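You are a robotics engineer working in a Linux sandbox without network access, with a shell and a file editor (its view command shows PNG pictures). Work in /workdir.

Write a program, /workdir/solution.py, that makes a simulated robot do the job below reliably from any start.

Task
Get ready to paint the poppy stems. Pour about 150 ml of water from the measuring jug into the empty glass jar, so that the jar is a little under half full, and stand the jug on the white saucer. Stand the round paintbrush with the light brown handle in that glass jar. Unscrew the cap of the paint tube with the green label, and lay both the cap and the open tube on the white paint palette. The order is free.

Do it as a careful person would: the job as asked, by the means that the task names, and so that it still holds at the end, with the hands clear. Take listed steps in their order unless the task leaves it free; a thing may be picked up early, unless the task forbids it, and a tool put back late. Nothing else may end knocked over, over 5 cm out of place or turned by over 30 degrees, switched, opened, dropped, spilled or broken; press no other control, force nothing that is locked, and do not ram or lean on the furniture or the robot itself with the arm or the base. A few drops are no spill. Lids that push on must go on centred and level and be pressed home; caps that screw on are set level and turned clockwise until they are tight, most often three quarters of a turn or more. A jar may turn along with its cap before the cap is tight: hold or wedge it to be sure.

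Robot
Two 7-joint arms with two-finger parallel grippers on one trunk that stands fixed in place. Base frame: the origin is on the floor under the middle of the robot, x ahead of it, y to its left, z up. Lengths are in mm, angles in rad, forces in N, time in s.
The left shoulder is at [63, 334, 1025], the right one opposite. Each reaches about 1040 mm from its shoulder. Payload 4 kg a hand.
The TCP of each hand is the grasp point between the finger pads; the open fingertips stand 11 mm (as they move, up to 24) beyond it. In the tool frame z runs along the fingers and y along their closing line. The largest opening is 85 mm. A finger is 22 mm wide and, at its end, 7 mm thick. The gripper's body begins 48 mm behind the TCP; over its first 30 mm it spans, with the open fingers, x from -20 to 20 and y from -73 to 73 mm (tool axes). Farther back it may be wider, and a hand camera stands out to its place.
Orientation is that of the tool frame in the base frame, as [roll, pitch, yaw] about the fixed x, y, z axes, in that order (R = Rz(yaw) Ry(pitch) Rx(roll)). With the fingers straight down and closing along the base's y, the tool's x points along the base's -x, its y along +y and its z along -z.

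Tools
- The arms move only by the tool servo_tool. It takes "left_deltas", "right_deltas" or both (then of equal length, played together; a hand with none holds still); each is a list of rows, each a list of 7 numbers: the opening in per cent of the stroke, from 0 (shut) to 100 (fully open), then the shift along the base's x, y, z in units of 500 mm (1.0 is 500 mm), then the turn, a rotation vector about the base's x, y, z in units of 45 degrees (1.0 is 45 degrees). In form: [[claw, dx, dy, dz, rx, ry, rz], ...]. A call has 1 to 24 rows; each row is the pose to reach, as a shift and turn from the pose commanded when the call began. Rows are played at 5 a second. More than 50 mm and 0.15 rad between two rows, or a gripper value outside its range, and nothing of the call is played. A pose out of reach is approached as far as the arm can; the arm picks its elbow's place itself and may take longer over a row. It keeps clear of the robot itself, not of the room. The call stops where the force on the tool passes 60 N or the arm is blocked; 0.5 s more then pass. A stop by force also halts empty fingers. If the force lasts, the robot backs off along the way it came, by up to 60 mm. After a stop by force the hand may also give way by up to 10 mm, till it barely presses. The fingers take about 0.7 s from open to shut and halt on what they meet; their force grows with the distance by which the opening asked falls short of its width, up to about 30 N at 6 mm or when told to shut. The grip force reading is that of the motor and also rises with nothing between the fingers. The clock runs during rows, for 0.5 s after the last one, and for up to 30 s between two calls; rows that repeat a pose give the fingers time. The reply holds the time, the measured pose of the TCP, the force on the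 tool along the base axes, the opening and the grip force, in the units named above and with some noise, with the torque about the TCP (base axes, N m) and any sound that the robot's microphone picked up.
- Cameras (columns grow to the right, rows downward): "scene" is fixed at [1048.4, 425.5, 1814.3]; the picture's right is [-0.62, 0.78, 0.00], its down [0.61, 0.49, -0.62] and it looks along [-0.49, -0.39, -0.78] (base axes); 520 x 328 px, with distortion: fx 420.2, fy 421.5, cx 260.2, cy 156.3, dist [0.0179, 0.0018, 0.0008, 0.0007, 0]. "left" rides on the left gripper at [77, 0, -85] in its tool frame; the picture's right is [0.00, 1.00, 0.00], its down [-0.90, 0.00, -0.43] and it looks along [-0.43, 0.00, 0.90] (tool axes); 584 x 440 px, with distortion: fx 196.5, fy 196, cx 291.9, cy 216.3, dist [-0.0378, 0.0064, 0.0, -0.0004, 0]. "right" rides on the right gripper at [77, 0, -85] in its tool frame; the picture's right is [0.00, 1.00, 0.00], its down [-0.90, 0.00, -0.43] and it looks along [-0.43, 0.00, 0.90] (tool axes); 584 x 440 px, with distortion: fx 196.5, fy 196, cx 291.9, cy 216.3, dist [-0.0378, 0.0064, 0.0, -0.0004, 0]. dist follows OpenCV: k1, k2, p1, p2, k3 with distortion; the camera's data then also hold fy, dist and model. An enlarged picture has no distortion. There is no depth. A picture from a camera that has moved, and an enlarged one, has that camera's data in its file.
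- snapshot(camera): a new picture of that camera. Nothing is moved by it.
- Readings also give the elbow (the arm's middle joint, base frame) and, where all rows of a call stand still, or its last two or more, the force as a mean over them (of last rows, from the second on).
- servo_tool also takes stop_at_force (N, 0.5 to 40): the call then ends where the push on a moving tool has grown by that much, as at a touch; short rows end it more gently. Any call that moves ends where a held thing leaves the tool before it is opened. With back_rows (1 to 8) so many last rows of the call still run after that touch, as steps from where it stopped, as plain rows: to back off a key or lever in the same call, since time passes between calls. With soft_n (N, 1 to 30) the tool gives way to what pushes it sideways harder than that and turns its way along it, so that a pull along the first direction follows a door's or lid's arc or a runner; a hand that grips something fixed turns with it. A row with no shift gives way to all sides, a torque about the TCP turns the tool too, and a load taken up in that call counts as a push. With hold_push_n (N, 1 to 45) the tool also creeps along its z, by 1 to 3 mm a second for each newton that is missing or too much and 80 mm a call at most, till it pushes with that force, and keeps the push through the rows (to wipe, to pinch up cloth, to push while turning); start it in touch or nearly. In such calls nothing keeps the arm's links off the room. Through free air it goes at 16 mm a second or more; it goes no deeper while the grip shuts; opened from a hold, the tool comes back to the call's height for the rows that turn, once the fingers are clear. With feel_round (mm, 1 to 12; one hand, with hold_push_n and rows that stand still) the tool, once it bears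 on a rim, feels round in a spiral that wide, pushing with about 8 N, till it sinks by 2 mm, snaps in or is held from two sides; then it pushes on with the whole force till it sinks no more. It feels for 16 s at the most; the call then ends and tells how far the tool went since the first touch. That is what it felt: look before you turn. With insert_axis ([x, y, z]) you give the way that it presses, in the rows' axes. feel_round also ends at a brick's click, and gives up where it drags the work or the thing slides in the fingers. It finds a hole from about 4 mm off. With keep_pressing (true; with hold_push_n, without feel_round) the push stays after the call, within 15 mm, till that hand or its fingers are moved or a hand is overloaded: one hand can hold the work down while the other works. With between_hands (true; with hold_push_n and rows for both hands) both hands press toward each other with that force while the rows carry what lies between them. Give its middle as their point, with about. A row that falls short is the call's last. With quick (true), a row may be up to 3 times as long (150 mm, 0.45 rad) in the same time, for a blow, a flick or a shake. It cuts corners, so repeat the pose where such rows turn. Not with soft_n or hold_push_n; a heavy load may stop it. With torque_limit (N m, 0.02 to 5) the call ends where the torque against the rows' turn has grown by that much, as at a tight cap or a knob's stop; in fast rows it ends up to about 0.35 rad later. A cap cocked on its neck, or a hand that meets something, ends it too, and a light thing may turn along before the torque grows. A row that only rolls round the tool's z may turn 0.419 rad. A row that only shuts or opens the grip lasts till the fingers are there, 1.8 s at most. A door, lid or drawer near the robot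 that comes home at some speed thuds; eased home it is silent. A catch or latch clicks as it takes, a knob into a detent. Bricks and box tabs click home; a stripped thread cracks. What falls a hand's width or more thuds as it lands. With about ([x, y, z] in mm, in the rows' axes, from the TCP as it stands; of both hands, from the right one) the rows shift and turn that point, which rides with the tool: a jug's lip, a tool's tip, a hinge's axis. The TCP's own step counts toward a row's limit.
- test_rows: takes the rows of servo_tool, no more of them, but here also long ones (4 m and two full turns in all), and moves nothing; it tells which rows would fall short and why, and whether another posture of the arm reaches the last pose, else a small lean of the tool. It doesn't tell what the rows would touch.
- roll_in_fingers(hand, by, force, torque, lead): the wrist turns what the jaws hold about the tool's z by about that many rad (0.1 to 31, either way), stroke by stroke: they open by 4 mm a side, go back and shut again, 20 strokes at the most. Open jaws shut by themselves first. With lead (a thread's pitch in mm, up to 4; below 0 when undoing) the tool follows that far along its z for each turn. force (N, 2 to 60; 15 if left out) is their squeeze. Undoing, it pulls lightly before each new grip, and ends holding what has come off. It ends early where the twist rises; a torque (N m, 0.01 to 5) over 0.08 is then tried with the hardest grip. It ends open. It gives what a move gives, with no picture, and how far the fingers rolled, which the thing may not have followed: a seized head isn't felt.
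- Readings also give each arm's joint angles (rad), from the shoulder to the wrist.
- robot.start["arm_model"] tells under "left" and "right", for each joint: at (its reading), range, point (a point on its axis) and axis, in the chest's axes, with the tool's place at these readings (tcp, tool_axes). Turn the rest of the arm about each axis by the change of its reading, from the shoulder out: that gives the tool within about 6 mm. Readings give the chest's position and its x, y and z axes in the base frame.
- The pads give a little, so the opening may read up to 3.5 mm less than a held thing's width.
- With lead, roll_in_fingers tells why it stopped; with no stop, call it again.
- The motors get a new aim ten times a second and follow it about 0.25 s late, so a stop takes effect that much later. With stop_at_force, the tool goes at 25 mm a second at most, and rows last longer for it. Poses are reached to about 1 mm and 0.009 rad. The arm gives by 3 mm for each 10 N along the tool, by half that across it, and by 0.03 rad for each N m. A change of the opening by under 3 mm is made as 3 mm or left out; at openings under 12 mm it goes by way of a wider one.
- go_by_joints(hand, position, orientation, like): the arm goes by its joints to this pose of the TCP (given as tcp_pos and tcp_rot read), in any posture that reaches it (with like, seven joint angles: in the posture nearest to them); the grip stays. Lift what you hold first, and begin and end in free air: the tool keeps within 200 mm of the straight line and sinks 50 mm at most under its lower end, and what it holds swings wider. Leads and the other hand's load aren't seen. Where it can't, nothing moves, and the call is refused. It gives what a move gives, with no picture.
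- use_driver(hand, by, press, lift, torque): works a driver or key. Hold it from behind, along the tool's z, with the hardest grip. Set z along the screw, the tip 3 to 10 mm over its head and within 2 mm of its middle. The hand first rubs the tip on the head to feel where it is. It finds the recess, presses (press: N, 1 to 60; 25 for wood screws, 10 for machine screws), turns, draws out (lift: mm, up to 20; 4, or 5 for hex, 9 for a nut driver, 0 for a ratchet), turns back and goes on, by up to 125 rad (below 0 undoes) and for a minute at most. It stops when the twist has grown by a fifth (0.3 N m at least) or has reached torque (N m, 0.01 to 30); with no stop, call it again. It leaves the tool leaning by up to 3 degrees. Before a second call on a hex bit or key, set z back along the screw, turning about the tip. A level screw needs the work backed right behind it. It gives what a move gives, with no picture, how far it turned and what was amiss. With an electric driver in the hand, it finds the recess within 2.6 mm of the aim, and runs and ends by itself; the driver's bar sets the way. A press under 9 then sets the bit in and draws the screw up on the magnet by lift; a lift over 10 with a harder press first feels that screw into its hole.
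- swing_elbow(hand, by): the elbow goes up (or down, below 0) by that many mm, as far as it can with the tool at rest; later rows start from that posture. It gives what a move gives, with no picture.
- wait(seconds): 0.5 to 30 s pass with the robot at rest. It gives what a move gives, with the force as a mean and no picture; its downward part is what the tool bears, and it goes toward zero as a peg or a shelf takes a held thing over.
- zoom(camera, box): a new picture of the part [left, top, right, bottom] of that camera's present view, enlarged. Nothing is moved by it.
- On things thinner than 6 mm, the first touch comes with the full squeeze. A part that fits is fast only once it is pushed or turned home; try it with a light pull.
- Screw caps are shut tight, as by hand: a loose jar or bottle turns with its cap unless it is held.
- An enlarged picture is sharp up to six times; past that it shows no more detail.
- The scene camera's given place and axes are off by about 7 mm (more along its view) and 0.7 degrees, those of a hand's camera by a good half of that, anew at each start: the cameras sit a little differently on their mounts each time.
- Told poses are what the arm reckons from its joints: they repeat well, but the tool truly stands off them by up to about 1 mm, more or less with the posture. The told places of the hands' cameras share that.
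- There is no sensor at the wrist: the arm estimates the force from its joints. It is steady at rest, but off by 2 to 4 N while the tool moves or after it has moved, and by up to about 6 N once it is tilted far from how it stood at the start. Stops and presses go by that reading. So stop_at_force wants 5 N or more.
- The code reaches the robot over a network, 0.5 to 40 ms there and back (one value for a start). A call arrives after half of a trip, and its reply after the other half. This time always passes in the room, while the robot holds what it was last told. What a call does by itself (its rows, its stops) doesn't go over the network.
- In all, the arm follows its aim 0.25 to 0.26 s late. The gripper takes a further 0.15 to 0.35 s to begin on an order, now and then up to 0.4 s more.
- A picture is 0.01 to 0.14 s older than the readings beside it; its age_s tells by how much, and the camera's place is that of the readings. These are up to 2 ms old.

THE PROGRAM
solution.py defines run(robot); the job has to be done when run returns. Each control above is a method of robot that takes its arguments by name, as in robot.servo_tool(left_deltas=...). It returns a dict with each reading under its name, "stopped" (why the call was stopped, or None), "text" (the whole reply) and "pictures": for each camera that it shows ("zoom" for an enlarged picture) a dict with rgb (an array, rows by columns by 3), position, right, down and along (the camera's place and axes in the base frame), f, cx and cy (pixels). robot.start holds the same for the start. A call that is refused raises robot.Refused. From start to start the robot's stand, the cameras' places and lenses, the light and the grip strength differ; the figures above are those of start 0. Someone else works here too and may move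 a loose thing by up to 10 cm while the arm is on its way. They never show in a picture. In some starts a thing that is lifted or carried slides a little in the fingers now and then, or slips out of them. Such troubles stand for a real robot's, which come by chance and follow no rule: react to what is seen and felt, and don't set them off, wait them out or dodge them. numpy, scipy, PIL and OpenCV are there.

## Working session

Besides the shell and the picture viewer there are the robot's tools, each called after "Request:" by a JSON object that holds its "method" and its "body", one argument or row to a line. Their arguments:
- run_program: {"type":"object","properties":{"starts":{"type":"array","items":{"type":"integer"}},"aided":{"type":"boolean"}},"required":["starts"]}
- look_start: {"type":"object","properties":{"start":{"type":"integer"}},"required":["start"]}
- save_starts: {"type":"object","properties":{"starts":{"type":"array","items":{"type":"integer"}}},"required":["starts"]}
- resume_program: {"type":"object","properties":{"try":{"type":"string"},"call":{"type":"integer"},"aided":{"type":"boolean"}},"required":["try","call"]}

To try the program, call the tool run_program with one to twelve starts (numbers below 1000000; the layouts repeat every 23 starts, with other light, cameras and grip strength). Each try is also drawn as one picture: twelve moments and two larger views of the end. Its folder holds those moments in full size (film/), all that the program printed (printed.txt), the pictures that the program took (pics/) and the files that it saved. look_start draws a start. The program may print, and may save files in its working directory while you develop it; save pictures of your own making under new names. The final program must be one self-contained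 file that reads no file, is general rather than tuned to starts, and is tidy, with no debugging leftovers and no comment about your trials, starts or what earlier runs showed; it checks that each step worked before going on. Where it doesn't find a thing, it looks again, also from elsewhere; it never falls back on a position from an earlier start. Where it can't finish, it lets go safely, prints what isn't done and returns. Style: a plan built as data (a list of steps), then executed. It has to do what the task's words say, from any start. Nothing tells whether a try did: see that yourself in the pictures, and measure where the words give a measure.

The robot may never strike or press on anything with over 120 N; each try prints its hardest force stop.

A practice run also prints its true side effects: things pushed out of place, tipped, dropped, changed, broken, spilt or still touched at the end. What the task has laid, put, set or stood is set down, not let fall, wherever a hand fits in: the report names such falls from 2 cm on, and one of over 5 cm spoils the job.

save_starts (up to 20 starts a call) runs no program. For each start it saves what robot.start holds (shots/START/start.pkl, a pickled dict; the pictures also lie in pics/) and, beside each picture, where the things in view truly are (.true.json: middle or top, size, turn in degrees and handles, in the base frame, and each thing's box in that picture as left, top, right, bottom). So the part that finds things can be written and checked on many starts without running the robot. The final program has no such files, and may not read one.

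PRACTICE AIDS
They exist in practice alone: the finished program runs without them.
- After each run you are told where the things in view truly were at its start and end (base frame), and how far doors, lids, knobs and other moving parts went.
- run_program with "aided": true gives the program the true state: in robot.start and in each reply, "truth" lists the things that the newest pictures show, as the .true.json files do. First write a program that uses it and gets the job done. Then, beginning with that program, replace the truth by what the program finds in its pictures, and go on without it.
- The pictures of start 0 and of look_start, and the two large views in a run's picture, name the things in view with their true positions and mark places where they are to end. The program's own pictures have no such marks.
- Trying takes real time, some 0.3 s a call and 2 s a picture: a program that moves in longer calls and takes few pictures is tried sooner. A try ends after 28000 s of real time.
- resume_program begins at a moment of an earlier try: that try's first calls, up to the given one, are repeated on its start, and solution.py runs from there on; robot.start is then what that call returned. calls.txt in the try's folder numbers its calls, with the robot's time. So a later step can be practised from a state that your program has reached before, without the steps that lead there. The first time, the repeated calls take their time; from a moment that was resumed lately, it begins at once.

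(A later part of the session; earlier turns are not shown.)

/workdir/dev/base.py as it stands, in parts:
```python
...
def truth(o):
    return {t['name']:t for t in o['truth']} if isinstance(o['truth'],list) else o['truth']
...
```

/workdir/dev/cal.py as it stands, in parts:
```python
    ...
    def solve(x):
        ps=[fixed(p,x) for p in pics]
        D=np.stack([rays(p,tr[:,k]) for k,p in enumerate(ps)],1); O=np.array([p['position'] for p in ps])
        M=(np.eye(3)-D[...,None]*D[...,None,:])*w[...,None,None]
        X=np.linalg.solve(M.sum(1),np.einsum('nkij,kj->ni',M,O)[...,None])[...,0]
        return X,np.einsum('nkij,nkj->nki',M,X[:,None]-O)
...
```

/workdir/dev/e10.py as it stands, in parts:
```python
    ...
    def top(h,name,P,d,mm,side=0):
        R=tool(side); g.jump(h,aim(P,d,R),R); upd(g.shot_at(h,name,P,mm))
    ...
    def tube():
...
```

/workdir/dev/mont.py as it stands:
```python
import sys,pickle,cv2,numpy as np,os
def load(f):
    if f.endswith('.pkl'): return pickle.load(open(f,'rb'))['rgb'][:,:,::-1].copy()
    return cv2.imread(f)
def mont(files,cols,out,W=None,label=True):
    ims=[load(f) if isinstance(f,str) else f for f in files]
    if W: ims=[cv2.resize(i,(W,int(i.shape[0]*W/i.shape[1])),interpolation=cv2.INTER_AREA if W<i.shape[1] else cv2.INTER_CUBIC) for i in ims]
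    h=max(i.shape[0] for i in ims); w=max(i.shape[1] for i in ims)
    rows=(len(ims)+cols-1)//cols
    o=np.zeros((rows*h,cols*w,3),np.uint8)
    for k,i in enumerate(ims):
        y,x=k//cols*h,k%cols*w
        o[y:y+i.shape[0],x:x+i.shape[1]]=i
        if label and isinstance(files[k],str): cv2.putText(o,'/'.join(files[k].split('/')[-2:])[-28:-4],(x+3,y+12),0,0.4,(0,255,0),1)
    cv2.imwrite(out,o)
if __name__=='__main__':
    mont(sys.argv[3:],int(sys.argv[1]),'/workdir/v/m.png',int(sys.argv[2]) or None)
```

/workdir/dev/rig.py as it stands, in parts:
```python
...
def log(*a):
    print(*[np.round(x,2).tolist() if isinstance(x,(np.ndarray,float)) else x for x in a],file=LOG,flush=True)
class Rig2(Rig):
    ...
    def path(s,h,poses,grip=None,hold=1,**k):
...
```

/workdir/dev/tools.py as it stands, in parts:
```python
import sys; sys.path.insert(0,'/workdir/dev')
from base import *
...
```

View /workdir/v/m.png

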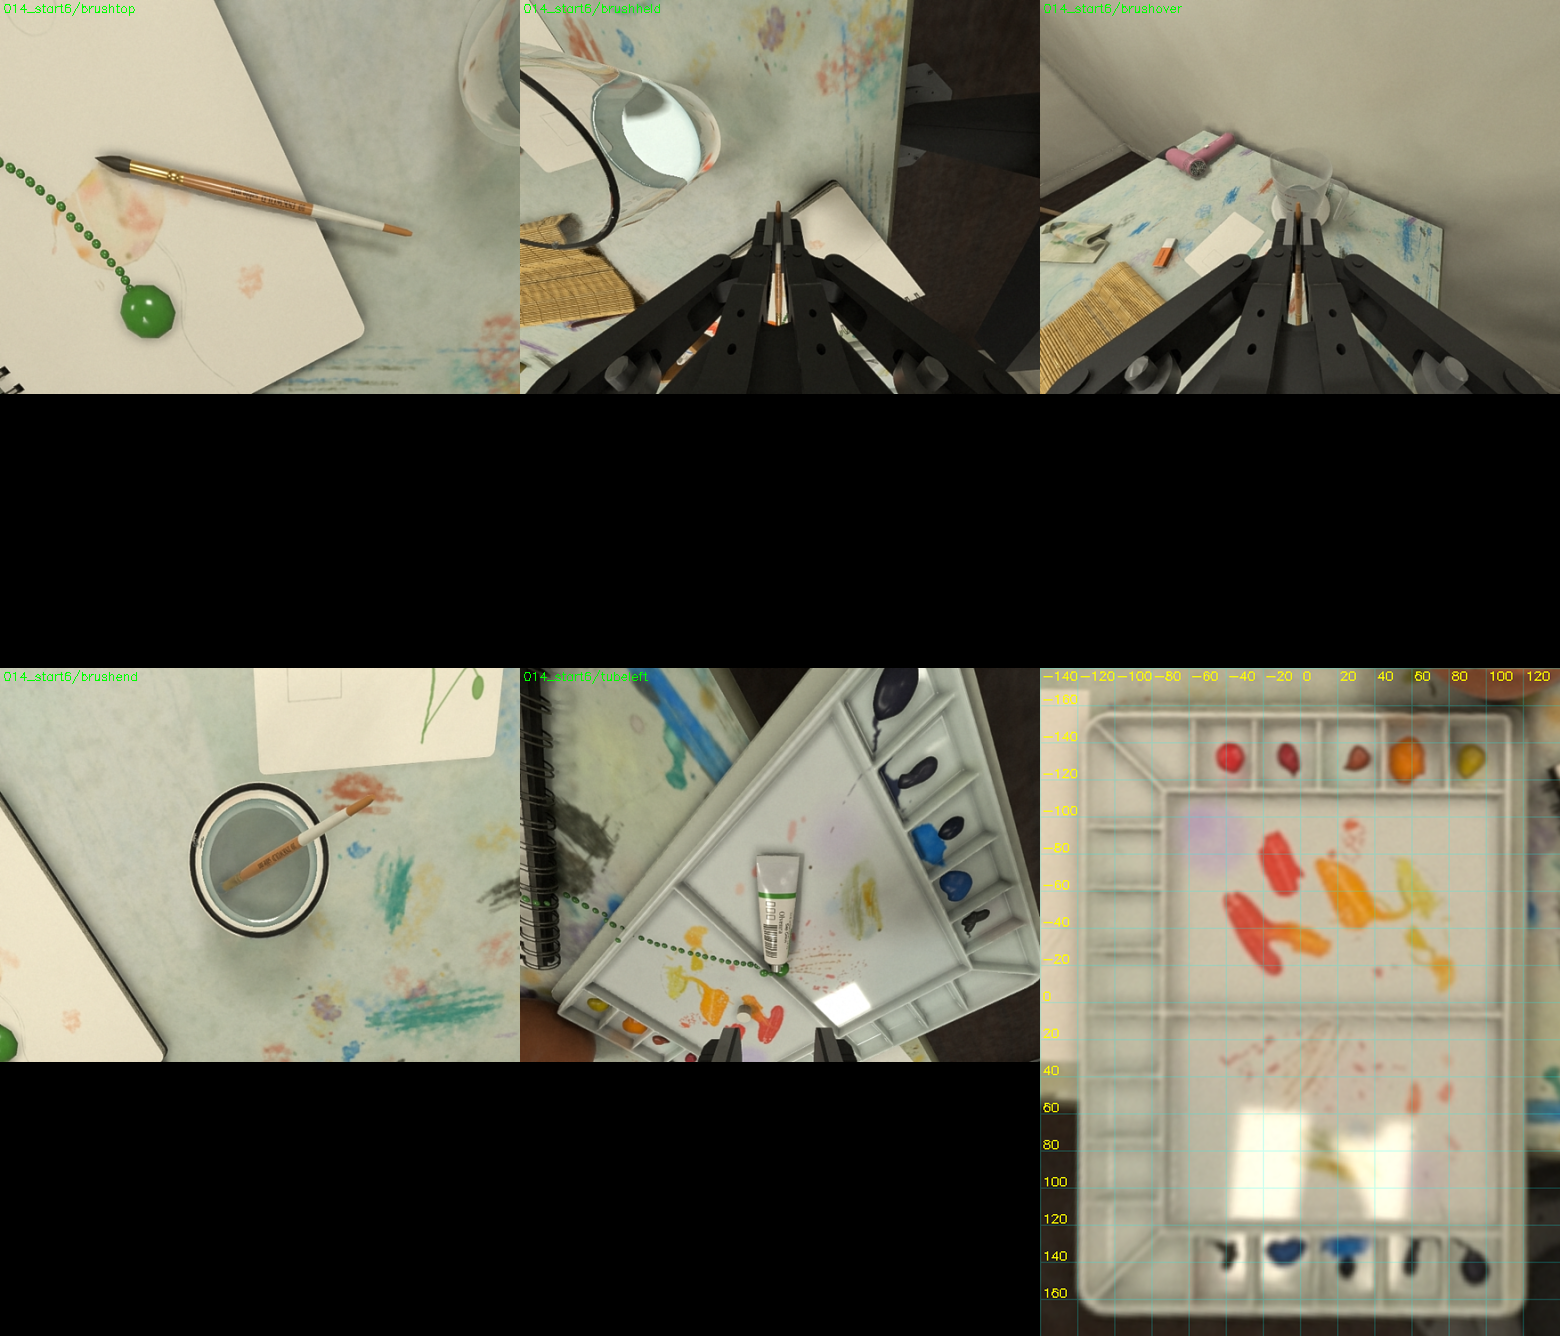

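```bash
cd /workdir; mkdir -p src; cat > src/a_geometry.py <<'E'
"""Get ready to paint: fill the jar, stand the jug and the brush, open the green tube.

Lengths are in mm, angles in degrees (joint angles in rad), volumes in ml.
A pose is a 4 x 4 matrix; unless said otherwise it is given in the base frame.
"""
from dataclasses import dataclass
from typing import Callable

import cv2
import numpy as np
from scipy.optimize import brentq, least_squares
from scipy.spatial.transform import Rotation

# ---------------------------------------------------------------- geometry

X, Y, Z = np.eye(3)


def unit(v):
    return np.asarray(v, float) / np.linalg.norm(v)


def heading(angle):
    a = np.radians(angle)
    return np.stack([np.cos(a), np.sin(a), 0 * a], -1)


def azimuth(v):
    return np.degrees(np.arctan2(v[1], v[0]))


def pose(position=(0, 0, 0), axes=np.eye(3)):
    position, axes = np.asarray(position, float), np.asarray(axes, float)
    out = np.zeros(np.broadcast_shapes(position.shape[:-1], axes.shape[:-2]) + (4, 4))
    out[..., :3, :3], out[..., :3, 3], out[..., 3, 3] = axes, position, 1
    return out


def turn(vector):
    return pose(axes=Rotation.from_rotvec(vector, degrees=True).as_matrix())


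def nudge(change):
    """The pose for a shift (three numbers) and a turn (three more)."""
    return pose(change[..., :3]) @ turn(change[..., 3:6])


def frame(position, z, x):
    """The pose with this z axis whose x axis points as nearly as it can along x."""
    z = unit(z)
    x = unit(x - z * np.dot(x, z))
    return pose(position, np.column_stack([x, np.cross(z, x), z]))


def place(p):
    return p[..., :3, 3]


def yaw(p):
    return azimuth(p[:3, 0])


def carry(p, points):
    return np.asarray(points, float) @ np.swapaxes(p[..., :3, :3], -1, -2) + (
        place(p)[..., None, :] if p.ndim > 2 else place(p))


def difference(a, b):
    """The shift and the rotation vector, in base axes, that lead from pose a to pose b."""
    spin = Rotation.from_matrix(b[:3, :3] @ a[:3, :3].T).as_rotvec(degrees=True)
    return place(b) - place(a), spin


def apart(a, b):
    """The horizontal distance between two points."""
    return float(np.hypot(*(np.asarray(a) - b)[:2]))


def hand_down(position, camera_side, lean=0, toward=0):
    """A tool pose with the fingers down, or leaning so that they point toward an azimuth."""
    down = frame((0, 0, 0), -Z, heading(camera_side))
    return pose(position) @ turn(lean * heading(toward - 90)) @ down


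inverse = np.linalg.inv
E
cat > src/b_view.py <<'E'


# ---------------------------------------------------------------- pictures

# The channels of View.image are logarithms, so differences don't depend on light or colour cast.
CHANNELS = np.array([[1 / 3, 1 / 3, 1 / 3], [1, -1, 0], [0.5, 0.5, -1]], np.float32)
LIGHTER, REDDER, YELLOWER = np.eye(3)


class View:
    """A picture without distortion, and the pose of the hand whose camera took it."""

    def __init__(self, picture, tool, mount_error):
        colours = np.log(picture["rgb"].astype(np.float32) + 12) @ CHANNELS.T
        self.image = cv2.GaussianBlur(colours, (0, 0), 1.0)
        self.focal, self.centre = picture["f"], np.array([picture["cx"], picture["cy"]])
        axes = np.column_stack([picture[k] for k in ("right", "down", "along")])
        self.tool, self.mount = tool, inverse(tool) @ pose(picture["position"], axes)
        self.correct(mount_error)

    def correct(self, mount_error):
        self.camera = self.tool @ self.mount @ nudge(mount_error)

    def project(self, points):
        local = (points - place(self.camera)) @ self.camera[:3, :3]
        return self.centre + self.focal * local[..., :2] / np.maximum(local[..., 2:], 1)

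    def rays(self, pixels):
        local = np.c_[(pixels - self.centre) / self.focal, np.ones(len(pixels))]
        return local @ self.camera[:3, :3].T / np.linalg.norm(local, axis=1, keepdims=True)

    def sample(self, points):
        """The colours at a 2-D array of points; NaN where a point is out of the picture."""
        pixels = self.project(points).clip(-9, 9999).astype(np.float32)
        return cv2.remap(self.image, pixels, None, cv2.INTER_LINEAR, borderValue=(np.nan,) * 3)


def grid(centre, half, step):
    """A level square of points; x grows along its rows and y down its columns."""
    steps = np.arange(-half, half, step)
    return centre + steps[None, :, None] * X + steps[:, None, None] * Y
E
cat > src/d_calib.py <<'E'


# ---------------------------------------------------------------- camera calibration

def match_texture(views, centre, step=0.9, patch=13, reach=26):
    """The pixels (marks x views x 2, NaN where unseen) of marks on and near the table top."""
    points = grid(centre, 270, step)
    edge = patch + reach
    maps, valid = [], []
    for view in views:
        grey = view.sample(points)[..., 0]
        seen = np.isfinite(grey)
        grey = np.where(seen, grey, np.nanmedian(grey))
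        maps.append(cv2.GaussianBlur(grey, (0, 0), 0.8) - cv2.GaussianBlur(grey, (0, 0), 6))
        valid.append(cv2.erode(seen.astype(np.uint8), np.ones((31, 31))))
    shared = np.pad((np.sum(valid, 0) >= 3)[edge:-edge, edge:-edge], edge)
    marks = []
    for first, own in enumerate(maps):
        corners = cv2.goodFeaturesToTrack(own.clip(-0.15, 0.15), 120, 0.01, 16,
                                          mask=valid[first] * shared, blockSize=11)
        for x, y in [] if corners is None else corners[:, 0].astype(int):
            template = own[y - patch:y + patch + 1, x - patch:x + patch + 1]
            mark = np.full((len(views), 2), np.nan)
            for k, other in enumerate(maps):
                window = other[y - edge:y + edge + 1, x - edge:x + edge + 1]
                shift = peak(cv2.matchTemplate(window, template, cv2.TM_CCOEFF_NORMED))
                if shift is not None and valid[k][y + int(shift[1]), x + int(shift[0])]:
                    mark[k] = views[k].project(points[y, x] + np.r_[shift * step, 0])
            if np.isfinite(mark[:, 0]).sum() >= 3:
                marks.append(mark)
    return np.array(marks).reshape(-1, len(views), 2)


def peak(match):
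    """How far a clear, sharp peak lies from the middle of a correlation map, or None."""
    j, i = np.unravel_index(match.argmax(), match.shape)
    if match[j, i] < 0.8 or min(i, j) == 0 or max(i, j) == len(match) - 1:
        return None
    c = match[j - 1:j + 2, i - 1:i + 2]
    slope = np.array([c[1, 2] - c[1, 0], c[2, 1] - c[0, 1]]) / 2
    twist = (c[0, 0] + c[2, 2] - c[0, 2] - c[2, 0]) / 4
    bend = np.array([[c[1, 0] + c[1, 2] - 2 * c[1, 1], twist],
                     [twist, c[0, 1] + c[2, 1] - 2 * c[1, 1]]])
    if np.linalg.eigvalsh(bend)[1] > -0.01:
        return None
    return np.array([i, j]) - len(match) // 2 - np.linalg.solve(bend, slope)


def triangulate(views, marks):
    """Where the marks are, and by how much their rays miss them."""
    seen = np.isfinite(marks[..., 0])
    rays = np.stack([v.rays(np.nan_to_num(marks[:, k])) for k, v in enumerate(views)], 1)
    origins = np.array([place(v.camera) for v in views])
    across = (np.eye(3) - rays[..., None] * rays[..., None, :]) * seen[..., None, None]
    points = np.linalg.solve(across.sum(1), np.einsum("nkij,kj->ni", across, origins)[..., None])[..., 0]
    misses = np.einsum("nkij,nkj->nki", across, points[:, None] - origins)
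    return points, np.linalg.norm(misses, axis=(1, 2))
E
cat > dev/lib.py <<'E'
import glob,pickle,sys,time,json
sys.path.insert(0,'/workdir/dev')
from mont import mont
for f in sorted(glob.glob('/workdir/src/*.py')): exec(compile(open(f).read(),f,'exec'))
np.set_printoptions(precision=2,suppress=True,linewidth=200)
def LV(f,err=np.zeros(6)):
    p=pickle.load(open(f,'rb')); t=p['tcp']; v=View(p,pose(*t) if isinstance(t,tuple) else t,np.array(err)); v.rgb=p['rgb']; v.truth={t['name']:t for t in (p.get('truth') or [])[::-1]}; v.pic=p; return v
def stretch(im,lo=.5,hi=99.5):
    a,b=np.percentile(im[im.sum(-1)>0],[lo,hi]); return np.clip((im-a)/(b-a)*255,0,255).astype(np.uint8)
def rect(v,T,ur,vr,s,g=None):
    us=np.arange(ur[0],ur[1],1/s); vs=np.arange(vr[1],vr[0],-1/s)
    P=place(T)+us[None,:,None]*T[:3,0]+vs[:,None,None]*T[:3,1]
    im=stretch(cv2.remap(v.rgb[:,:,::-1],v.project(P).astype(np.float32),None,cv2.INTER_CUBIC))
    if g:
        ov=im.copy()
        for u in range(int(np.ceil(ur[0]/g))*g,int(ur[1]),g):
            x=int(round((u-ur[0])*s)); cv2.line(ov,(x,0),(x,9999),(255,255,0),1)
            for i in(im,ov): cv2.putText(i,str(u),(x+2,10),0,0.35,(0,0,255),1)
        for u in range(int(np.ceil(vr[0]/g))*g,int(vr[1]),g):
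            y=int(round((vr[1]-u)*s)); cv2.line(ov,(0,y),(9999,y),(255,255,0),1)
            for i in(im,ov): cv2.putText(i,str(u),(2,y-2),0,0.35,(0,0,255),1)
        im=cv2.addWeighted(im,0.75,ov,0.25,0)
    return im
def draw(v,P,scale=1,col=(0,255,0),im=None):
    if im is None: im=cv2.resize(stretch(v.rgb[:,:,::-1]),None,fx=scale,fy=scale,interpolation=cv2.INTER_CUBIC)
    for u,w in v.project(np.reshape(P,(-1,3))):
        u,w=int(round((u+.5)*scale-.5)),int(round((w+.5)*scale-.5))
        if 0<=u<im.shape[1] and 0<=w<im.shape[0]: im[w:w+2,u:u+2]=col
    return im
E
cat > /tmp/t1.py <<'E'
exec(open('/workdir/dev/lib.py').read())
out={}
for s in range(3,9):
  for h,n,c in(('r',5,[620,-230,750]),('l',4,[540,250,750])):
    t0=time.time()
    vs=[LV(f'runs/014_start{s}/s{h}{k}.pkl') for k in range(n)]
    m=match_texture(vs,np.array(c,float)); t1=time.time()
    def res(x):
        for v in vs: v.correct(x)
        return np.r_[triangulate(vs,m)[1],x*[.02,.02,.02,.1,.1,.1]]
    x=np.zeros(6)
    for sc in(2,.7,.3): x=least_squares(res,x,loss='cauchy',f_scale=sc,x_scale=[5,5,5,1,1,1]).x
    res(x); P,e=triangulate(vs,m); z=P[e<1,2]; hh,b=np.histogram(z,np.arange(735,790,1.)); 
    print(s,h,len(m),(e<1).sum(),np.median(e).round(2),x,'z',b[np.convolve(hh,[1,1,1],'same').argmax()]+.5,np.percentile(z,[10,25,50,75]),round(t1-t0,1),round(time.time()-t1,1))
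    out[s,h]=(x,m)
pickle.dump(out,open('/tmp/cal14.pkl','wb'))
E
python3 /tmp/t1.py
```

```text
3 r 223 167 0.61 [-3.72 -1.26  4.78 -0.02  0.15 -0.09] z 750.5 [749.57 749.83 750.63 751.01] 0.4 5.0
3 l 312 209 0.45 [ 4.68 -3.99 -2.64 -0.23 -0.03 -0.21] z 761.5 [750.65 761.22 761.49 766.44] 0.2 5.4
4 r 251 192 0.71 [  0.69   3.17 -12.06  -0.     0.32  -0.23] z 750.5 [749.37 749.84 750.41 750.69] 0.3 5.3
4 l 328 241 0.37 [ 2.26  2.02  7.26 -0.06 -0.07 -0.35] z 760.5 [749.58 760.03 760.43 764.87] 0.2 5.0
5 r 267 213 0.56 [ 2.99  0.03 -5.81 -0.07 -0.15 -0.17] z 751.5 [750.87 751.28 751.59 752.17] 0.3 6.1
5 l 321 204 0.57 [-1.86  5.03 -2.81  0.3   0.2   0.18] z 760.5 [750.29 760.09 761.01 766.53] 0.2 5.8
6 r 265 220 0.65 [ 1.55  1.41  4.41  0.07 -0.1   0.04] z 750.5 [749.92 750.24 750.71 751.21] 0.3 4.2
6 l 311 199 0.54 [ 2.44 -3.07 -6.81 -0.16  0.   -0.12] z 761.5 [750.9  761.47 761.97 766.41] 0.3 6.0
7 r 255 186 0.82 [-3.5   0.74 -6.69  0.08  0.02 -0.41] z 750.5 [750.14 750.59 751.1  751.95] 0.4 5.8
7 l 317 205 0.64 [ 3.83  2.53 -6.07  0.14  0.37 -0.23] z 760.5 [749.92 760.21 761.23 765.4 ] 0.3 6.2
8 r 285 234 0.5 [ 0.43 -2.1  -6.84 -0.42 -0.19  0.13] z 752.5 [751.75 752.07 752.47 752.91] 0.4 7.0
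8 l 300 193 0.54 [ 2.18  1.27 -3.41  0.3  -0.01  0.11] z 762.5 [750.92 759.94 762.48 766.13] 0.3 6.2
```

```bash
cd /workdir; python3 - <<'E'
exec(open('/workdir/dev/lib.py').read())
C=pickle.load(open('/tmp/cal14.pkl','rb'))
def T(v,n,z,dy=0,off=0):
    t=v.truth[n]; return pose([*t['centre'][:2],z])@turn([0,0,t['yaw']+dy])@pose([off,0,0])
r='runs/014_start6/'; x=C[6,'r'][0]
v=LV(r+'jugtop.pkl',x); a=rect(v,T(v,'measuring jug',895.5,180,15),(-115,85),(-70,70),4,10)
v=LV(r+'tubetop.pkl',x); b=rect(v,T(v,'sap green paint tube',762,90),(-50,50),(-20,20),8,5)
v=LV(r+'brushtop.pkl',x); c=rect(v,T(v,'round paintbrush',770,-90),(-90,90),(-15,15),4.44,10)
v=LV(r+'sr0.pkl',x); d=rect(v,T(v,'saucer',770.5),(-90,90),(-90,90),3,10)
v=LV(r+'jarend.pkl',x); e=rect(v,T(v,'glass jar',855.5),(-45,45),(-45,45),6,5)
im=np.zeros((1100,1360,3),np.uint8)
for i,(y,xx) in zip((a,b,c,d,e),((0,0),(570,0),(900,0),(0,810),(550,810))): im[y:y+i.shape[0],xx:xx+i.shape[1]]=i
cv2.imwrite('v/m.png',im)
E
```

```text
(no output)
```

View /workdir/v/m.png

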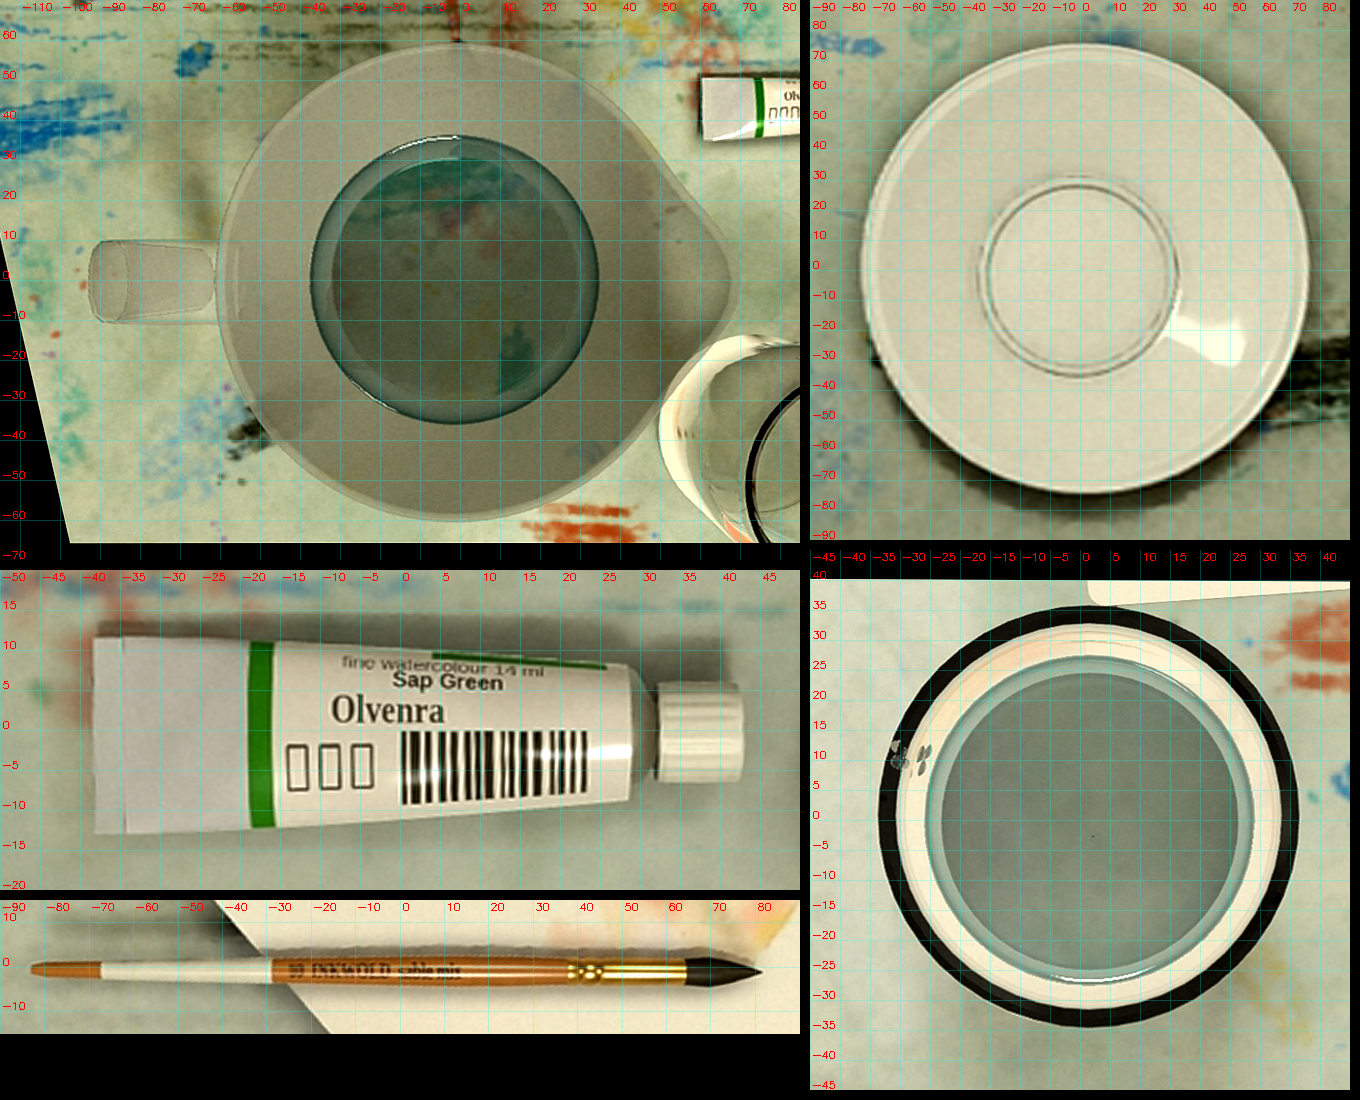

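```bash
cd /workdir; cat > src/c_shapes.py <<'E'


# ---------------------------------------------------------------- what the things look like

# The colour step expected from the outside of an edge to its inside. ANY takes every step.
ANY = (0, 0, 0)
DARK = tuple(-2.5 * LIGHTER)
WHITE = tuple(6 * LIGHTER)
WATER = tuple(-5 * LIGHTER - 9 * REDDER - 5 * YELLOWER)
GREEN = tuple(-3.5 * REDDER)
BROWN = tuple(3 * REDDER)


def agreement(step, expected):
    """How well colour steps agree with the expected ones: from -1 to 1."""
    expected = np.asarray(expected, np.float32)
    size = np.sqrt(np.square(step) @ np.array([1, 4, 4], np.float32))
    signed = np.einsum("...k,...k", step, expected)
    return np.where(expected.any(-1), signed / (1 + abs(signed)) * 1.3, (size - 0.04) / (size + 0.1))


def line(start, end, count, expected=ANY, depth=9):
    """Samples of an edge that has its inside on the left, seen from above."""
    points = np.linspace(start, end, count)
    return [(p, unit(np.cross(np.subtract(end, start), Z)), expected, depth) for p in points]


def arc(radius, z, count, expected=ANY, depth=9, outward=1):
    """Samples of a level circle."""
    return [(radius * h + z * Z, outward * h, expected, depth)
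            for h in heading(np.linspace(0, 360, count, endpoint=False))]


def mirrored(samples):
    flip = np.array([1, -1, 1])
    return samples + [(p * flip, out * flip, expected, depth) for p, out, expected, depth in samples]


class Shape:
    """A thing's edges, in a frame that has z up from its support and x along its length."""

    def __init__(self, name, samples, step, turn_step, least, lift=0):
        self.name = name
        self.points, self.outward, self.expected, self.depth = map(np.array, zip(*samples))
        self.step = step              # of the search, in mm
        self.turn_step = turn_step    # of the search; 360 for a round thing
        self.least = least            # the score from which the thing counts as seen
        self.lift = lift              # how high above the table it may lie

    def score(self, view, poses, reach=0.0):
        """How well the view shows the shape at each of these poses; hidden parts count as 0."""
        pixel = np.linalg.norm(place(poses[0]) + self.points[0, 2] * Z - place(view.camera)) / view.focal
        reach = max(reach, 1.8 * pixel)
        inside = self.points - self.outward * np.minimum(self.depth, reach)[:, None]
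        outside = self.points + self.outward * reach
        step = view.sample(carry(poses, inside)) - view.sample(carry(poses, outside))
        return np.nan_to_num(agreement(step, self.expected)).mean(1)


JAR_HEIGHT, JAR_MOUTH, JAR_RADIUS = 105, 32, 38
JUG_HEIGHT, JUG_RADIUS, JUG_SPOUT = 145, 59.7, 71
SAUCER_FLOOR, PALETTE_FLOOR = 9, 10
TUBE_AXIS, TUBE_CAP, BRUSH_HALF = 8, 37.5, 82


def jug_outline():
    angles = np.r_[np.linspace(4, 40, 7), np.linspace(52, 160, 10)]
    radius = lambda a: JUG_RADIUS + np.interp(a, [0, 6, 12, 20, 30, 42], [11.3, 10.5, 8.3, 5, 2, 0])
    at = lambda a: radius(a) * heading(a) + JUG_HEIGHT * Z
    rim = [(at(a), unit(np.cross(at(a + 1) - at(a - 1), Z)), ANY, 9) for a in angles]
    return mirrored(rim + line((-64, 10.4, 139), (-90, 10.4, 137), 7))


JAR = Shape("glass jar", arc(35, JAR_HEIGHT, 24, DARK, 1.5) + arc(32, JAR_HEIGHT, 24, DARK, 1.5, -1),
            step=2, turn_step=360, least=0.4)
JUG = Shape("measuring jug", jug_outline() + arc(50.5, 46, 28, WATER),
            step=2.5, turn_step=10, least=0.3)
SAUCER = Shape("saucer", arc(74.5, 20, 60, WHITE) + arc(30.5, 9, 16, WHITE, outward=-1),
               step=2.5, turn_step=360, least=0.4)
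TUBE = Shape("paint tube", mirrored(
    line((27, 8.6, 8), (-36, 12.2, 5), 8) + line((41, 6.2, 9), (34, 6.2, 9), 3)
    + line((43, 1.5, 10), (43, 4, 10), 2, WHITE) + line((-38, 9, 5), (-38, 3, 5), 2)
    + line((-16, 1, 10), (-16, 9, 8), 5, GREEN, 1.5) + line((-19, 9, 8), (-19, 1, 10), 5, GREEN, 1.5)),
    step=2, turn_step=10, least=0.4, lift=18)
BRUSH = Shape("paintbrush", mirrored(
    line((36, 3.3, 3.5), (-27, 3.1, 3.5), 12, BROWN, 3) + line((-69, 2, 3.5), (-80, 1.6, 3.5), 4, BROWN, 1.7)
    + line((-32, 2.9, 3.5), (-64, 2.1, 3.5), 4, ANY, 2) + line((75, 2, 3.5), (66, 3.1, 3.5), 4, DARK, 2)
    + line((-29, 1, 5), (-29, 0.3, 5), 2, BROWN) + line((-67, 0.2, 5), (-67, 0.6, 5), 2, BROWN)
    + line((64, 1, 5), (64, 0.3, 5), 2, DARK)),
    step=2, turn_step=3, least=0.4, lift=18)
PALETTE = Shape("palette", mirrored(
    line((105, 161, 21), (-100, 161, 21), 8) + line((-117, 145, 21), (-117, 10, 21), 6)
    + line((110, 10, 21), (110, 150, 21), 6) + line((100, 120, 20), (-68, 120, 20), 8)
    + line((-75, 112, 20), (-75, 12, 20), 6) + line((100, 2, 18), (-68, 2, 18), 6)),
    step=3.5, turn_step=3, least=0.4)


def search(view, shape, table, keep=3):
    """Rough poses at which the view may show the shape standing on the table."""
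    ray = view.rays(np.array(view.image.shape[1::-1])[None] / 2)[0]
    height = view.camera[2, 3] - table
    centre = place(view.camera) + ray * height / max(-ray[2], 0.5)
    margin = int(np.linalg.norm(shape.points[:, :2], axis=1).max() / shape.step) + 2
    half = min(420, 1.3 * height * view.image.shape[1] / 2 / view.focal)
    points = grid(np.r_[centre[:2], table + shape.lift / 2], half + margin * shape.step, shape.step)
    size = len(points)
    layers, responses = {}, {}

    def response(z, expected, direction):
        if z not in layers:
            layers[z] = view.sample(points + z * Z)
        if (z, expected, direction) not in responses:
            sides = [cv2.warpAffine(layers[z], np.c_[np.eye(2), s * heading(direction)[:2]], (size, size))
                     for s in (0.8, -0.8)]
            responses[z, expected, direction] = np.nan_to_num(agreement(sides[0] - sides[1], expected))
        return responses[z, expected, direction]

    best = np.full((size - 2 * margin,) * 2, -np.inf, np.float32)
    best_angle = np.zeros_like(best)
    for angle in range(0, 360, shape.turn_step):
        total = np.zeros_like(best)
        for point, outward, expected in zip(carry(turn(angle * Z), shape.points), shape.outward, shape.expected):
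            x, y = margin + np.round(point[:2] / shape.step).astype(int)
            direction = round((azimuth(outward) + angle) / 30) % 12 * 30
            total += response(round(point[2] / 7) * 7, tuple(expected), direction)[y:y + len(best), x:x + len(best)]
        best_angle[total > best] = angle
        best = np.maximum(best, total)
    found = []
    for _ in range(keep):
        y, x = np.unravel_index(best.argmax(), best.shape)
        found.append(pose(points[y + margin, x + margin]) @ turn(best_angle[y, x] * Z))
        cv2.circle(best, (int(x), int(y)), int(20 / shape.step), -1e9, -1)
    return found


def fit(views, shape, guess, spread, rounds=14, tries=250):
    """The pose near the guess at which the views show the shape best, and its score in each."""
    random = np.random.default_rng(0)
    mean, cover = np.zeros(6), np.diag(np.square(spread, dtype=float))
    for k in range(rounds):
        changes = random.multivariate_normal(mean, cover, tries, method="eigh")
        poses = guess @ nudge(changes)
        scores = sum(shape.score(view, poses, 3 * 0.75 ** k) for view in views)
        elite = changes[np.argsort(-scores)[:tries // 10]]
        cover = 0.35 * cover + 0.65 * np.cov(elite.T)
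        mean = elite.mean(0)
    found = guess @ nudge(mean)
    return found, np.array([shape.score(view, found[None])[0] for view in views])


def spread_of(shape, shift, lift=True):
    """Room for a fit of a thing that lies level: this far sideways, and a turn to match."""
    twist = 0 if shape.turn_step == 360 else shape.turn_step * shift / 5
    return (shift, shift, shape.lift / 2.5 * lift, 0, 0, twist)
E
cat > /tmp/t2.py <<'E'
exec(open('/workdir/dev/lib.py').read())
C=pickle.load(open('/tmp/cal14.pkl','rb'))
TR={'measuring jug':(JUG,180,15),'glass jar':(JAR,0,0),'saucer':(SAUCER,0,0),'sap green paint tube':(TUBE,90,0),'round paintbrush':(BRUSH,-90,0),'paint palette':(PALETTE,0,0)}
for s in map(int,sys.argv[1].split(',')):
  for n,(sh,dy,off) in TR.items():
    if len(sys.argv)>2 and sys.argv[2] not in n: continue
    h,k=('l',4) if sh is PALETTE else ('r',5)
    vs=[LV(f'runs/014_start{s}/s{h}{i}.pkl',C[s,h][0]) for i in range(k)]
    t=[v.truth[n] for v in vs if n in v.truth][0]; T=pose([*t['centre'][:2],750])@turn([0,0,t['yaw']+dy])@pose([off,0,0])
    t0=time.time(); cs=[(i,c) for i,v in enumerate(vs) for c in search(v,sh,750.5)]; t1=time.time()
    R=[]
    for i,c in cs:
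        p,sc=fit([vs[i]],sh,c,spread_of(sh,3,False),8,120); R.append((sc[0],i,p))
    t2=time.time()
    good=[(round(float(a),2),i) for a,i,p in R if apart(place(p),place(T))<20 and (sh.turn_step==360 or abs(yaw(inverse(T)@p))<15)]
    bad=max([a for a,i,p in R if apart(place(p),place(T))>=20 or (sh.turn_step<360 and abs(yaw(inverse(T)@p))>=15)])
    p,sc=fit(vs,sh,max(R,key=lambda r:r[0])[2],spread_of(sh,4)); d=inverse(T)@p
    print(s,n[-8:],good,'bad %.2f'%bad,'|',place(d),'%.1f'%yaw(d),sc,'t %.1f %.1f %.1f'%(t1-t0,t2-t1,time.time()-t2))
E
python3 /tmp/t2.py 3,6
```

```text
3 ring jug [(0.3, 1), (0.46, 2)] bad 0.44 | [-2.39 -2.05  0.5 ] 0.1 [0.3  0.27 0.4  0.28 0.27] t 1.3 0.1 0.1
3 lass jar [(0.75, 0), (0.88, 1), (0.71, 2), (0.76, 3), (0.79, 4)] bad 0.20 | [0.34 2.1  0.5 ] 90.0 [0.73 0.86 0.71 0.76 0.78] t 0.3 0.1 0.1
3 saucer [(0.69, 0), (0.65, 1), (0.48, 2), (0.37, 3)] bad 0.33 | [1.63 3.47 0.5 ] 90.0 [0.69 0.65 0.48 0.37 0.16] t 0.4 0.1 0.1
3 int tube [(0.44, 0), (0.66, 1), (0.61, 2), (0.59, 3)] bad 0.62 | [ 0.82 -2.54  1.07] 0.2 [0.43 0.7  0.6  0.59 0.49] t 1.2 0.1 0.1
3 intbrush [(0.54, 0), (0.58, 2), (0.51, 3), (0.51, 4)] bad 0.53 | [ 2.27 -2.45 16.01] -0.1 [0.54 0.13 0.59 0.51 0.52] t 3.6 0.1 0.1
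3  palette [(0.53, 1), (0.53, 2)] bad 0.52 | [ 5.86 -1.97  0.5 ] -0.4 [0.44 0.53 0.51 0.3 ] t 0.9 0.1 0.1
6 ring jug [(0.47, 2)] bad 0.46 | [-3.29 -0.79  0.5 ] 0.3 [0.27 0.28 0.35 0.25 0.26] t 1.1 0.1 0.1
6 lass jar [(0.85, 0), (0.94, 1), (0.85, 2), (0.9, 3), (0.9, 4)] bad 0.22 | [0.85 0.77 0.5 ] 90.0 [0.85 0.94 0.85 0.89 0.89] t 0.3 0.1 0.1
6 saucer [(0.7, 0), (0.67, 1), (0.5, 2), (0.38, 3)] bad 0.33 | [2.09 1.88 0.5 ] 90.0 [0.69 0.67 0.5  0.38 0.2 ] t 0.4 0.1 0.1
6 int tube [(0.5, 0), (0.71, 1), (0.67, 2), (0.65, 3)] bad 0.69 | [ 0.4  -1.35  1.97] 0.2 [0.48 0.74 0.67 0.66 0.57] t 1.1 0.1 0.1
6 intbrush [(0.57, 0), (0.6, 2), (0.53, 3), (0.55, 4)] bad 0.55 | [ 0.78 -1.44 17.68] -0.1 [0.57 0.14 0.61 0.54 0.56] t 3.4 0.1 0.1
6  palette [(0.45, 2)] bad 0.49 | [174.48 256.17   0.5 ] 98.8 [0.22 0.31 0.28 0.46] t 0.9 0.1 0.1
```

```bash
cd /workdir; python3 - <<'E'
import re
s=open('src/c_shapes.py').read()
old=s[s.index('def agreement'):s.index('def line(')]
new='''def agreement(across, along, expected):
    """How well colour steps across and along edges agree with the expected ones: -1 to 1."""
    expected = np.asarray(expected, np.float32)
    signed = np.einsum("...k,...k", across, expected)
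    across, along = (np.sqrt(np.square(s) @ np.array([1, 4, 4], np.float32)) for s in (across, along))
    unsigned = (across - along) / (across + along + 0.04)
    return np.nan_to_num(np.where(expected.any(-1), 1.3 * signed / (1 + abs(signed)), unsigned))


'''
s=s.replace(old,new)
s=s.replace('''        step = view.sample(carry(poses, inside)) - view.sample(carry(poses, outside))
        return np.nan_to_num(agreement(step, self.expected)).mean(1)
''','''        sideways = np.cross(self.outward, Z) * reach
        a, b, c, d = (view.sample(carry(poses, points))
                      for points in (inside, outside, self.points + sideways, self.points - sideways))
        return agreement(a - b, c - d, self.expected).mean(1)
''')
s=s.replace('''            sides = [cv2.warpAffine(layers[z], np.c_[np.eye(2), s * heading(direction)[:2]], (size, size))
                     for s in (0.8, -0.8)]
            responses[z, expected, direction] = np.nan_to_num(agreement(sides[0] - sides[1], expected))
''','''            a, b, c, d = (cv2.warpAffine(layers[z], np.c_[np.eye(2), 0.8 * shift[:2]], (size, size))
                          for shift in heading(direction + np.array([0, 180, 90, 270])))
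            responses[z, expected, direction] = agreement(a - b, c - d, expected)
''')
open('src/c_shapes.py','w').write(s)
s=open('/tmp/t2.py').read()
s=s.replace("    bad=max([a for a,i,p in R if apart(place(p),place(T))>=20 or (sh.turn_step<360 and abs(yaw(inverse(T)@p))>=15)])\n","    bad=max([(round(float(a),2),i,round(apart(place(p),place(T))),round(yaw(inverse(T)@p))) for a,i,p in R if apart(place(p),place(T))>=20 or (sh.turn_step<360 and abs(yaw(inverse(T)@p))>=15)])\n").replace("'bad %.2f'%bad","'bad',bad")
open('/tmp/t2.py','w').write(s)
E
python3 /tmp/t2.py 3,6 | grep -v -E "jar|saucer"
python3 - <<'E'
exec(open('/workdir/dev/lib.py').read())
C=pickle.load(open('/tmp/cal14.pkl','rb')); ims=[]
for s,k in((3,0),(5,2),(8,2)):
    v=LV(f'runs/014_start{s}/sl{k}.pkl',C[s,'l'][0]); t=v.truth['paint palette']; T=pose([*t['centre'][:2],771])@turn([0,0,t['yaw']])
    ims.append(rect(v,T,(-130,130),(-175,175),2,20))
mont(ims,3,'v/m.png')
E
```

```text
3 ring jug [(0.31, 1), (0.52, 2), (0.33, 4)] bad (0.39, 0, 2, -172) | [-1.89 -2.07  0.5 ] 0.2 [0.35 0.27 0.49 0.27 0.27] t 1.4 0.2 0.2
3 int tube [(0.41, 0), (0.62, 1), (0.56, 2), (0.56, 3), (0.44, 4)] bad (0.49, 4, 429, -44) | [ 1.05 -2.8   1.61] 0.3 [0.4  0.65 0.57 0.56 0.46] t 1.6 0.1 0.1
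3 intbrush [(0.52, 0), (0.56, 2), (0.5, 3), (0.5, 4)] bad (0.5, 2, 320, 108) | [ 2.46 -2.45 15.9 ] -0.0 [0.51 0.13 0.57 0.51 0.51] t 4.1 0.1 0.2
3  palette [(0.53, 0), (0.62, 1), (0.61, 2)] bad (0.48, 2, 42, 180) | [ 5.84 -1.91  0.5 ] -0.3 [0.51 0.61 0.61 0.33] t 0.9 0.2 0.2
6 ring jug [(0.46, 0), (0.34, 1), (0.54, 2), (0.34, 4)] bad (0.33, 3, 5, 100) | [-2.82 -0.85  0.5 ] 0.1 [0.31 0.3  0.43 0.26 0.27] t 1.6 0.2 0.2
6 int tube [(0.45, 0), (0.67, 1), (0.63, 2), (0.63, 3), (0.52, 4)] bad (0.51, 4, 427, -44) | [ 0.66 -1.78  2.12] 0.2 [0.45 0.7  0.63 0.64 0.54] t 1.6 0.1 0.1
6 intbrush [(0.54, 0), (0.58, 2), (0.53, 3), (0.54, 4)] bad (0.54, 3, 294, 109) | [ 1.3  -1.42 17.37] -0.1 [0.54 0.14 0.58 0.53 0.53] t 4.3 0.2 0.2
6  palette [(0.5, 0), (0.6, 1), (0.58, 2)] bad (0.44, 1, 41, 180) | [ 4.91 -2.    0.5 ] -0.4 [0.5  0.59 0.57 0.31] t 0.9 0.2 0.2
```

View /workdir/v/m.png

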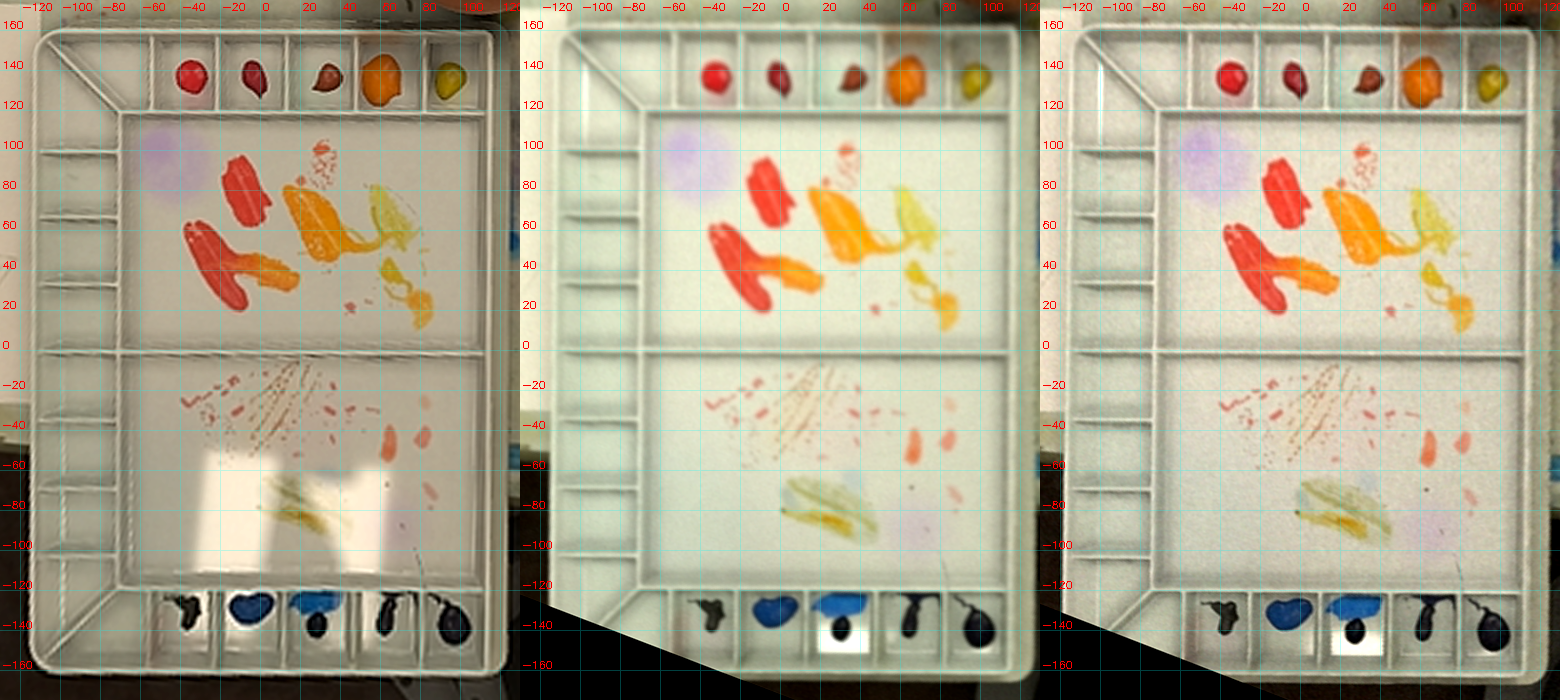

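```bash
cd /workdir; python3 - <<'E'
exec(open('/workdir/dev/lib.py').read())
C=pickle.load(open('/tmp/cal14.pkl','rb'))
def go(f,s,n,sh,dy,off,z,pairs):
    v=LV(f'runs/014_start{s}/{f}.pkl',C[s,'r'][0]); t=v.truth[n]; T=pose([*t['centre'][:2],z])@turn([0,0,t['yaw']+dy])@pose([off,0,0])
    p,sc=fit([v],sh,T,spread_of(sh,3,False)); d=inverse(T)@p
    c=v.sample(carry(p,np.array(pairs,float)))
    print(s,f,place(d)[:2],'%.1f'%yaw(d),sc,*(c[:,0]-c[:,1]))
for s in range(3,9):
    for f in('tubetop','sr2'): go(f,s,'sap green paint tube',TUBE,90,0,750.5,[[(-17.5,3,10),(-22,3,9)]])
for s in (3,6):
    for f in('brushtop','sr4'): go(f,s,'round paintbrush',BRUSH,-90,0,766,[[(25,0,5),(-50,0,5)],[(25,0,5),(25,12,0)],[(-75,0,5),(-75,12,0)],[(69,0,5),(55,0,5)]])
for s in range(3,9):
    for f in('jugtop',): go(f,s,'measuring jug',JUG,180,15,750.5,[[(48,0,46),(54,0,46)],[(0,48,46),(0,54,46)],[(0,55,145),(0,64,145)],[(-75,0,139),(-75,15,139)]])
E
```

```text
3 tubetop [ 0.61 -2.37] -0.0 [0.65] [-0.84 -0.58  0.59]
3 sr2 [ 1.17 -2.74] 0.0 [0.57] [-0.42 -0.18  0.21]
4 tubetop [ 1.36 -1.3 ] 0.2 [0.68] [-0.83 -0.6   0.6 ]
4 sr2 [ 1.86 -1.74] 0.7 [0.64] [-0.6  -0.31  0.37]
5 tubetop [0.37 0.59] 0.3 [0.68] [-0.83 -0.6   0.61]
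5 sr2 [ 1.65 -0.51] 0.3 [0.6] [-0.47 -0.24  0.28]
6 tubetop [-0.12 -0.71] 0.3 [0.69] [-0.85 -0.59  0.6 ]
6 sr2 [ 1.12 -1.81] -0.0 [0.64] [-0.55 -0.28  0.31]
7 tubetop [0.71 1.11] 0.3 [0.67] [-0.84 -0.58  0.6 ]
7 sr2 [ 1.28 -0.34] 0.0 [0.55] [-0.3  -0.13  0.16]
8 tubetop [0.22 1.28] -0.1 [0.64] [-0.83 -0.59  0.59]
8 sr2 [1.99 1.11] 0.6 [0.63] [-0.51 -0.27  0.28]
3 brushtop [ 1.12 -2.38] -0.2 [0.62] [-0.31  0.24  0.3 ] [-0.38  0.23  0.31] [-0.27  0.36  0.55] [-0.93 -0.02 -0.21]
3 sr4 [ 2.16 -2.54] -0.0 [0.51] [-0.27  0.23  0.29] [-0.36  0.21  0.29] [-0.23  0.21  0.25] [-0.83 -0.02 -0.09]
6 brushtop [ 0.08 -0.97] -0.1 [0.64] [-0.39  0.25  0.38] [-0.45  0.24  0.38] [-0.29  0.36  0.57] [-0.77 -0.05 -0.22]
6 sr4 [ 0.78 -1.22] -0.2 [0.54] [-0.35  0.24  0.34] [-0.39  0.22  0.34] [-0.27  0.22  0.3 ] [-0.81 -0.03 -0.09]
3 jugtop [-1.96 -2.67] -1.6 [0.4] [-0.12 -0.07 -0.07] [-0.17 -0.08 -0.06] [ 0.16  0.   -0.07] [-0.05  0.03 -0.02]
4 jugtop [-0.03 -1.55] 0.1 [0.34] [-0.09 -0.07 -0.06] [-0.16 -0.07 -0.05] [ 0.32 -0.15 -0.16] [-0.04  0.03 -0.01]
5 jugtop [-0.84  0.44] -0.9 [0.42] [-0.12 -0.07 -0.07] [-0.16 -0.07 -0.04] [ 0.36 -0.13 -0.18] [-0.03  0.03 -0.01]
6 jugtop [-1.36 -0.88] 0.4 [0.4] [-0.13 -0.07 -0.06] [-0.19 -0.08 -0.07] [ 0.37 -0.16 -0.16] [-0.05  0.03 -0.01]
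7 jugtop [0.09 0.98] -0.4 [0.48] [-0.14 -0.07 -0.06] [-0.18 -0.09 -0.08] [ 0.27 -0.16 -0.07] [-0.04  0.04  0.  ]
8 jugtop [-1.9   1.23] -0.1 [0.36] [-0.07 -0.04 -0.04] [-0.15 -0.08 -0.06] [ 0.23 -0.1  -0.02] [-0.06  0.03 -0.01]
```

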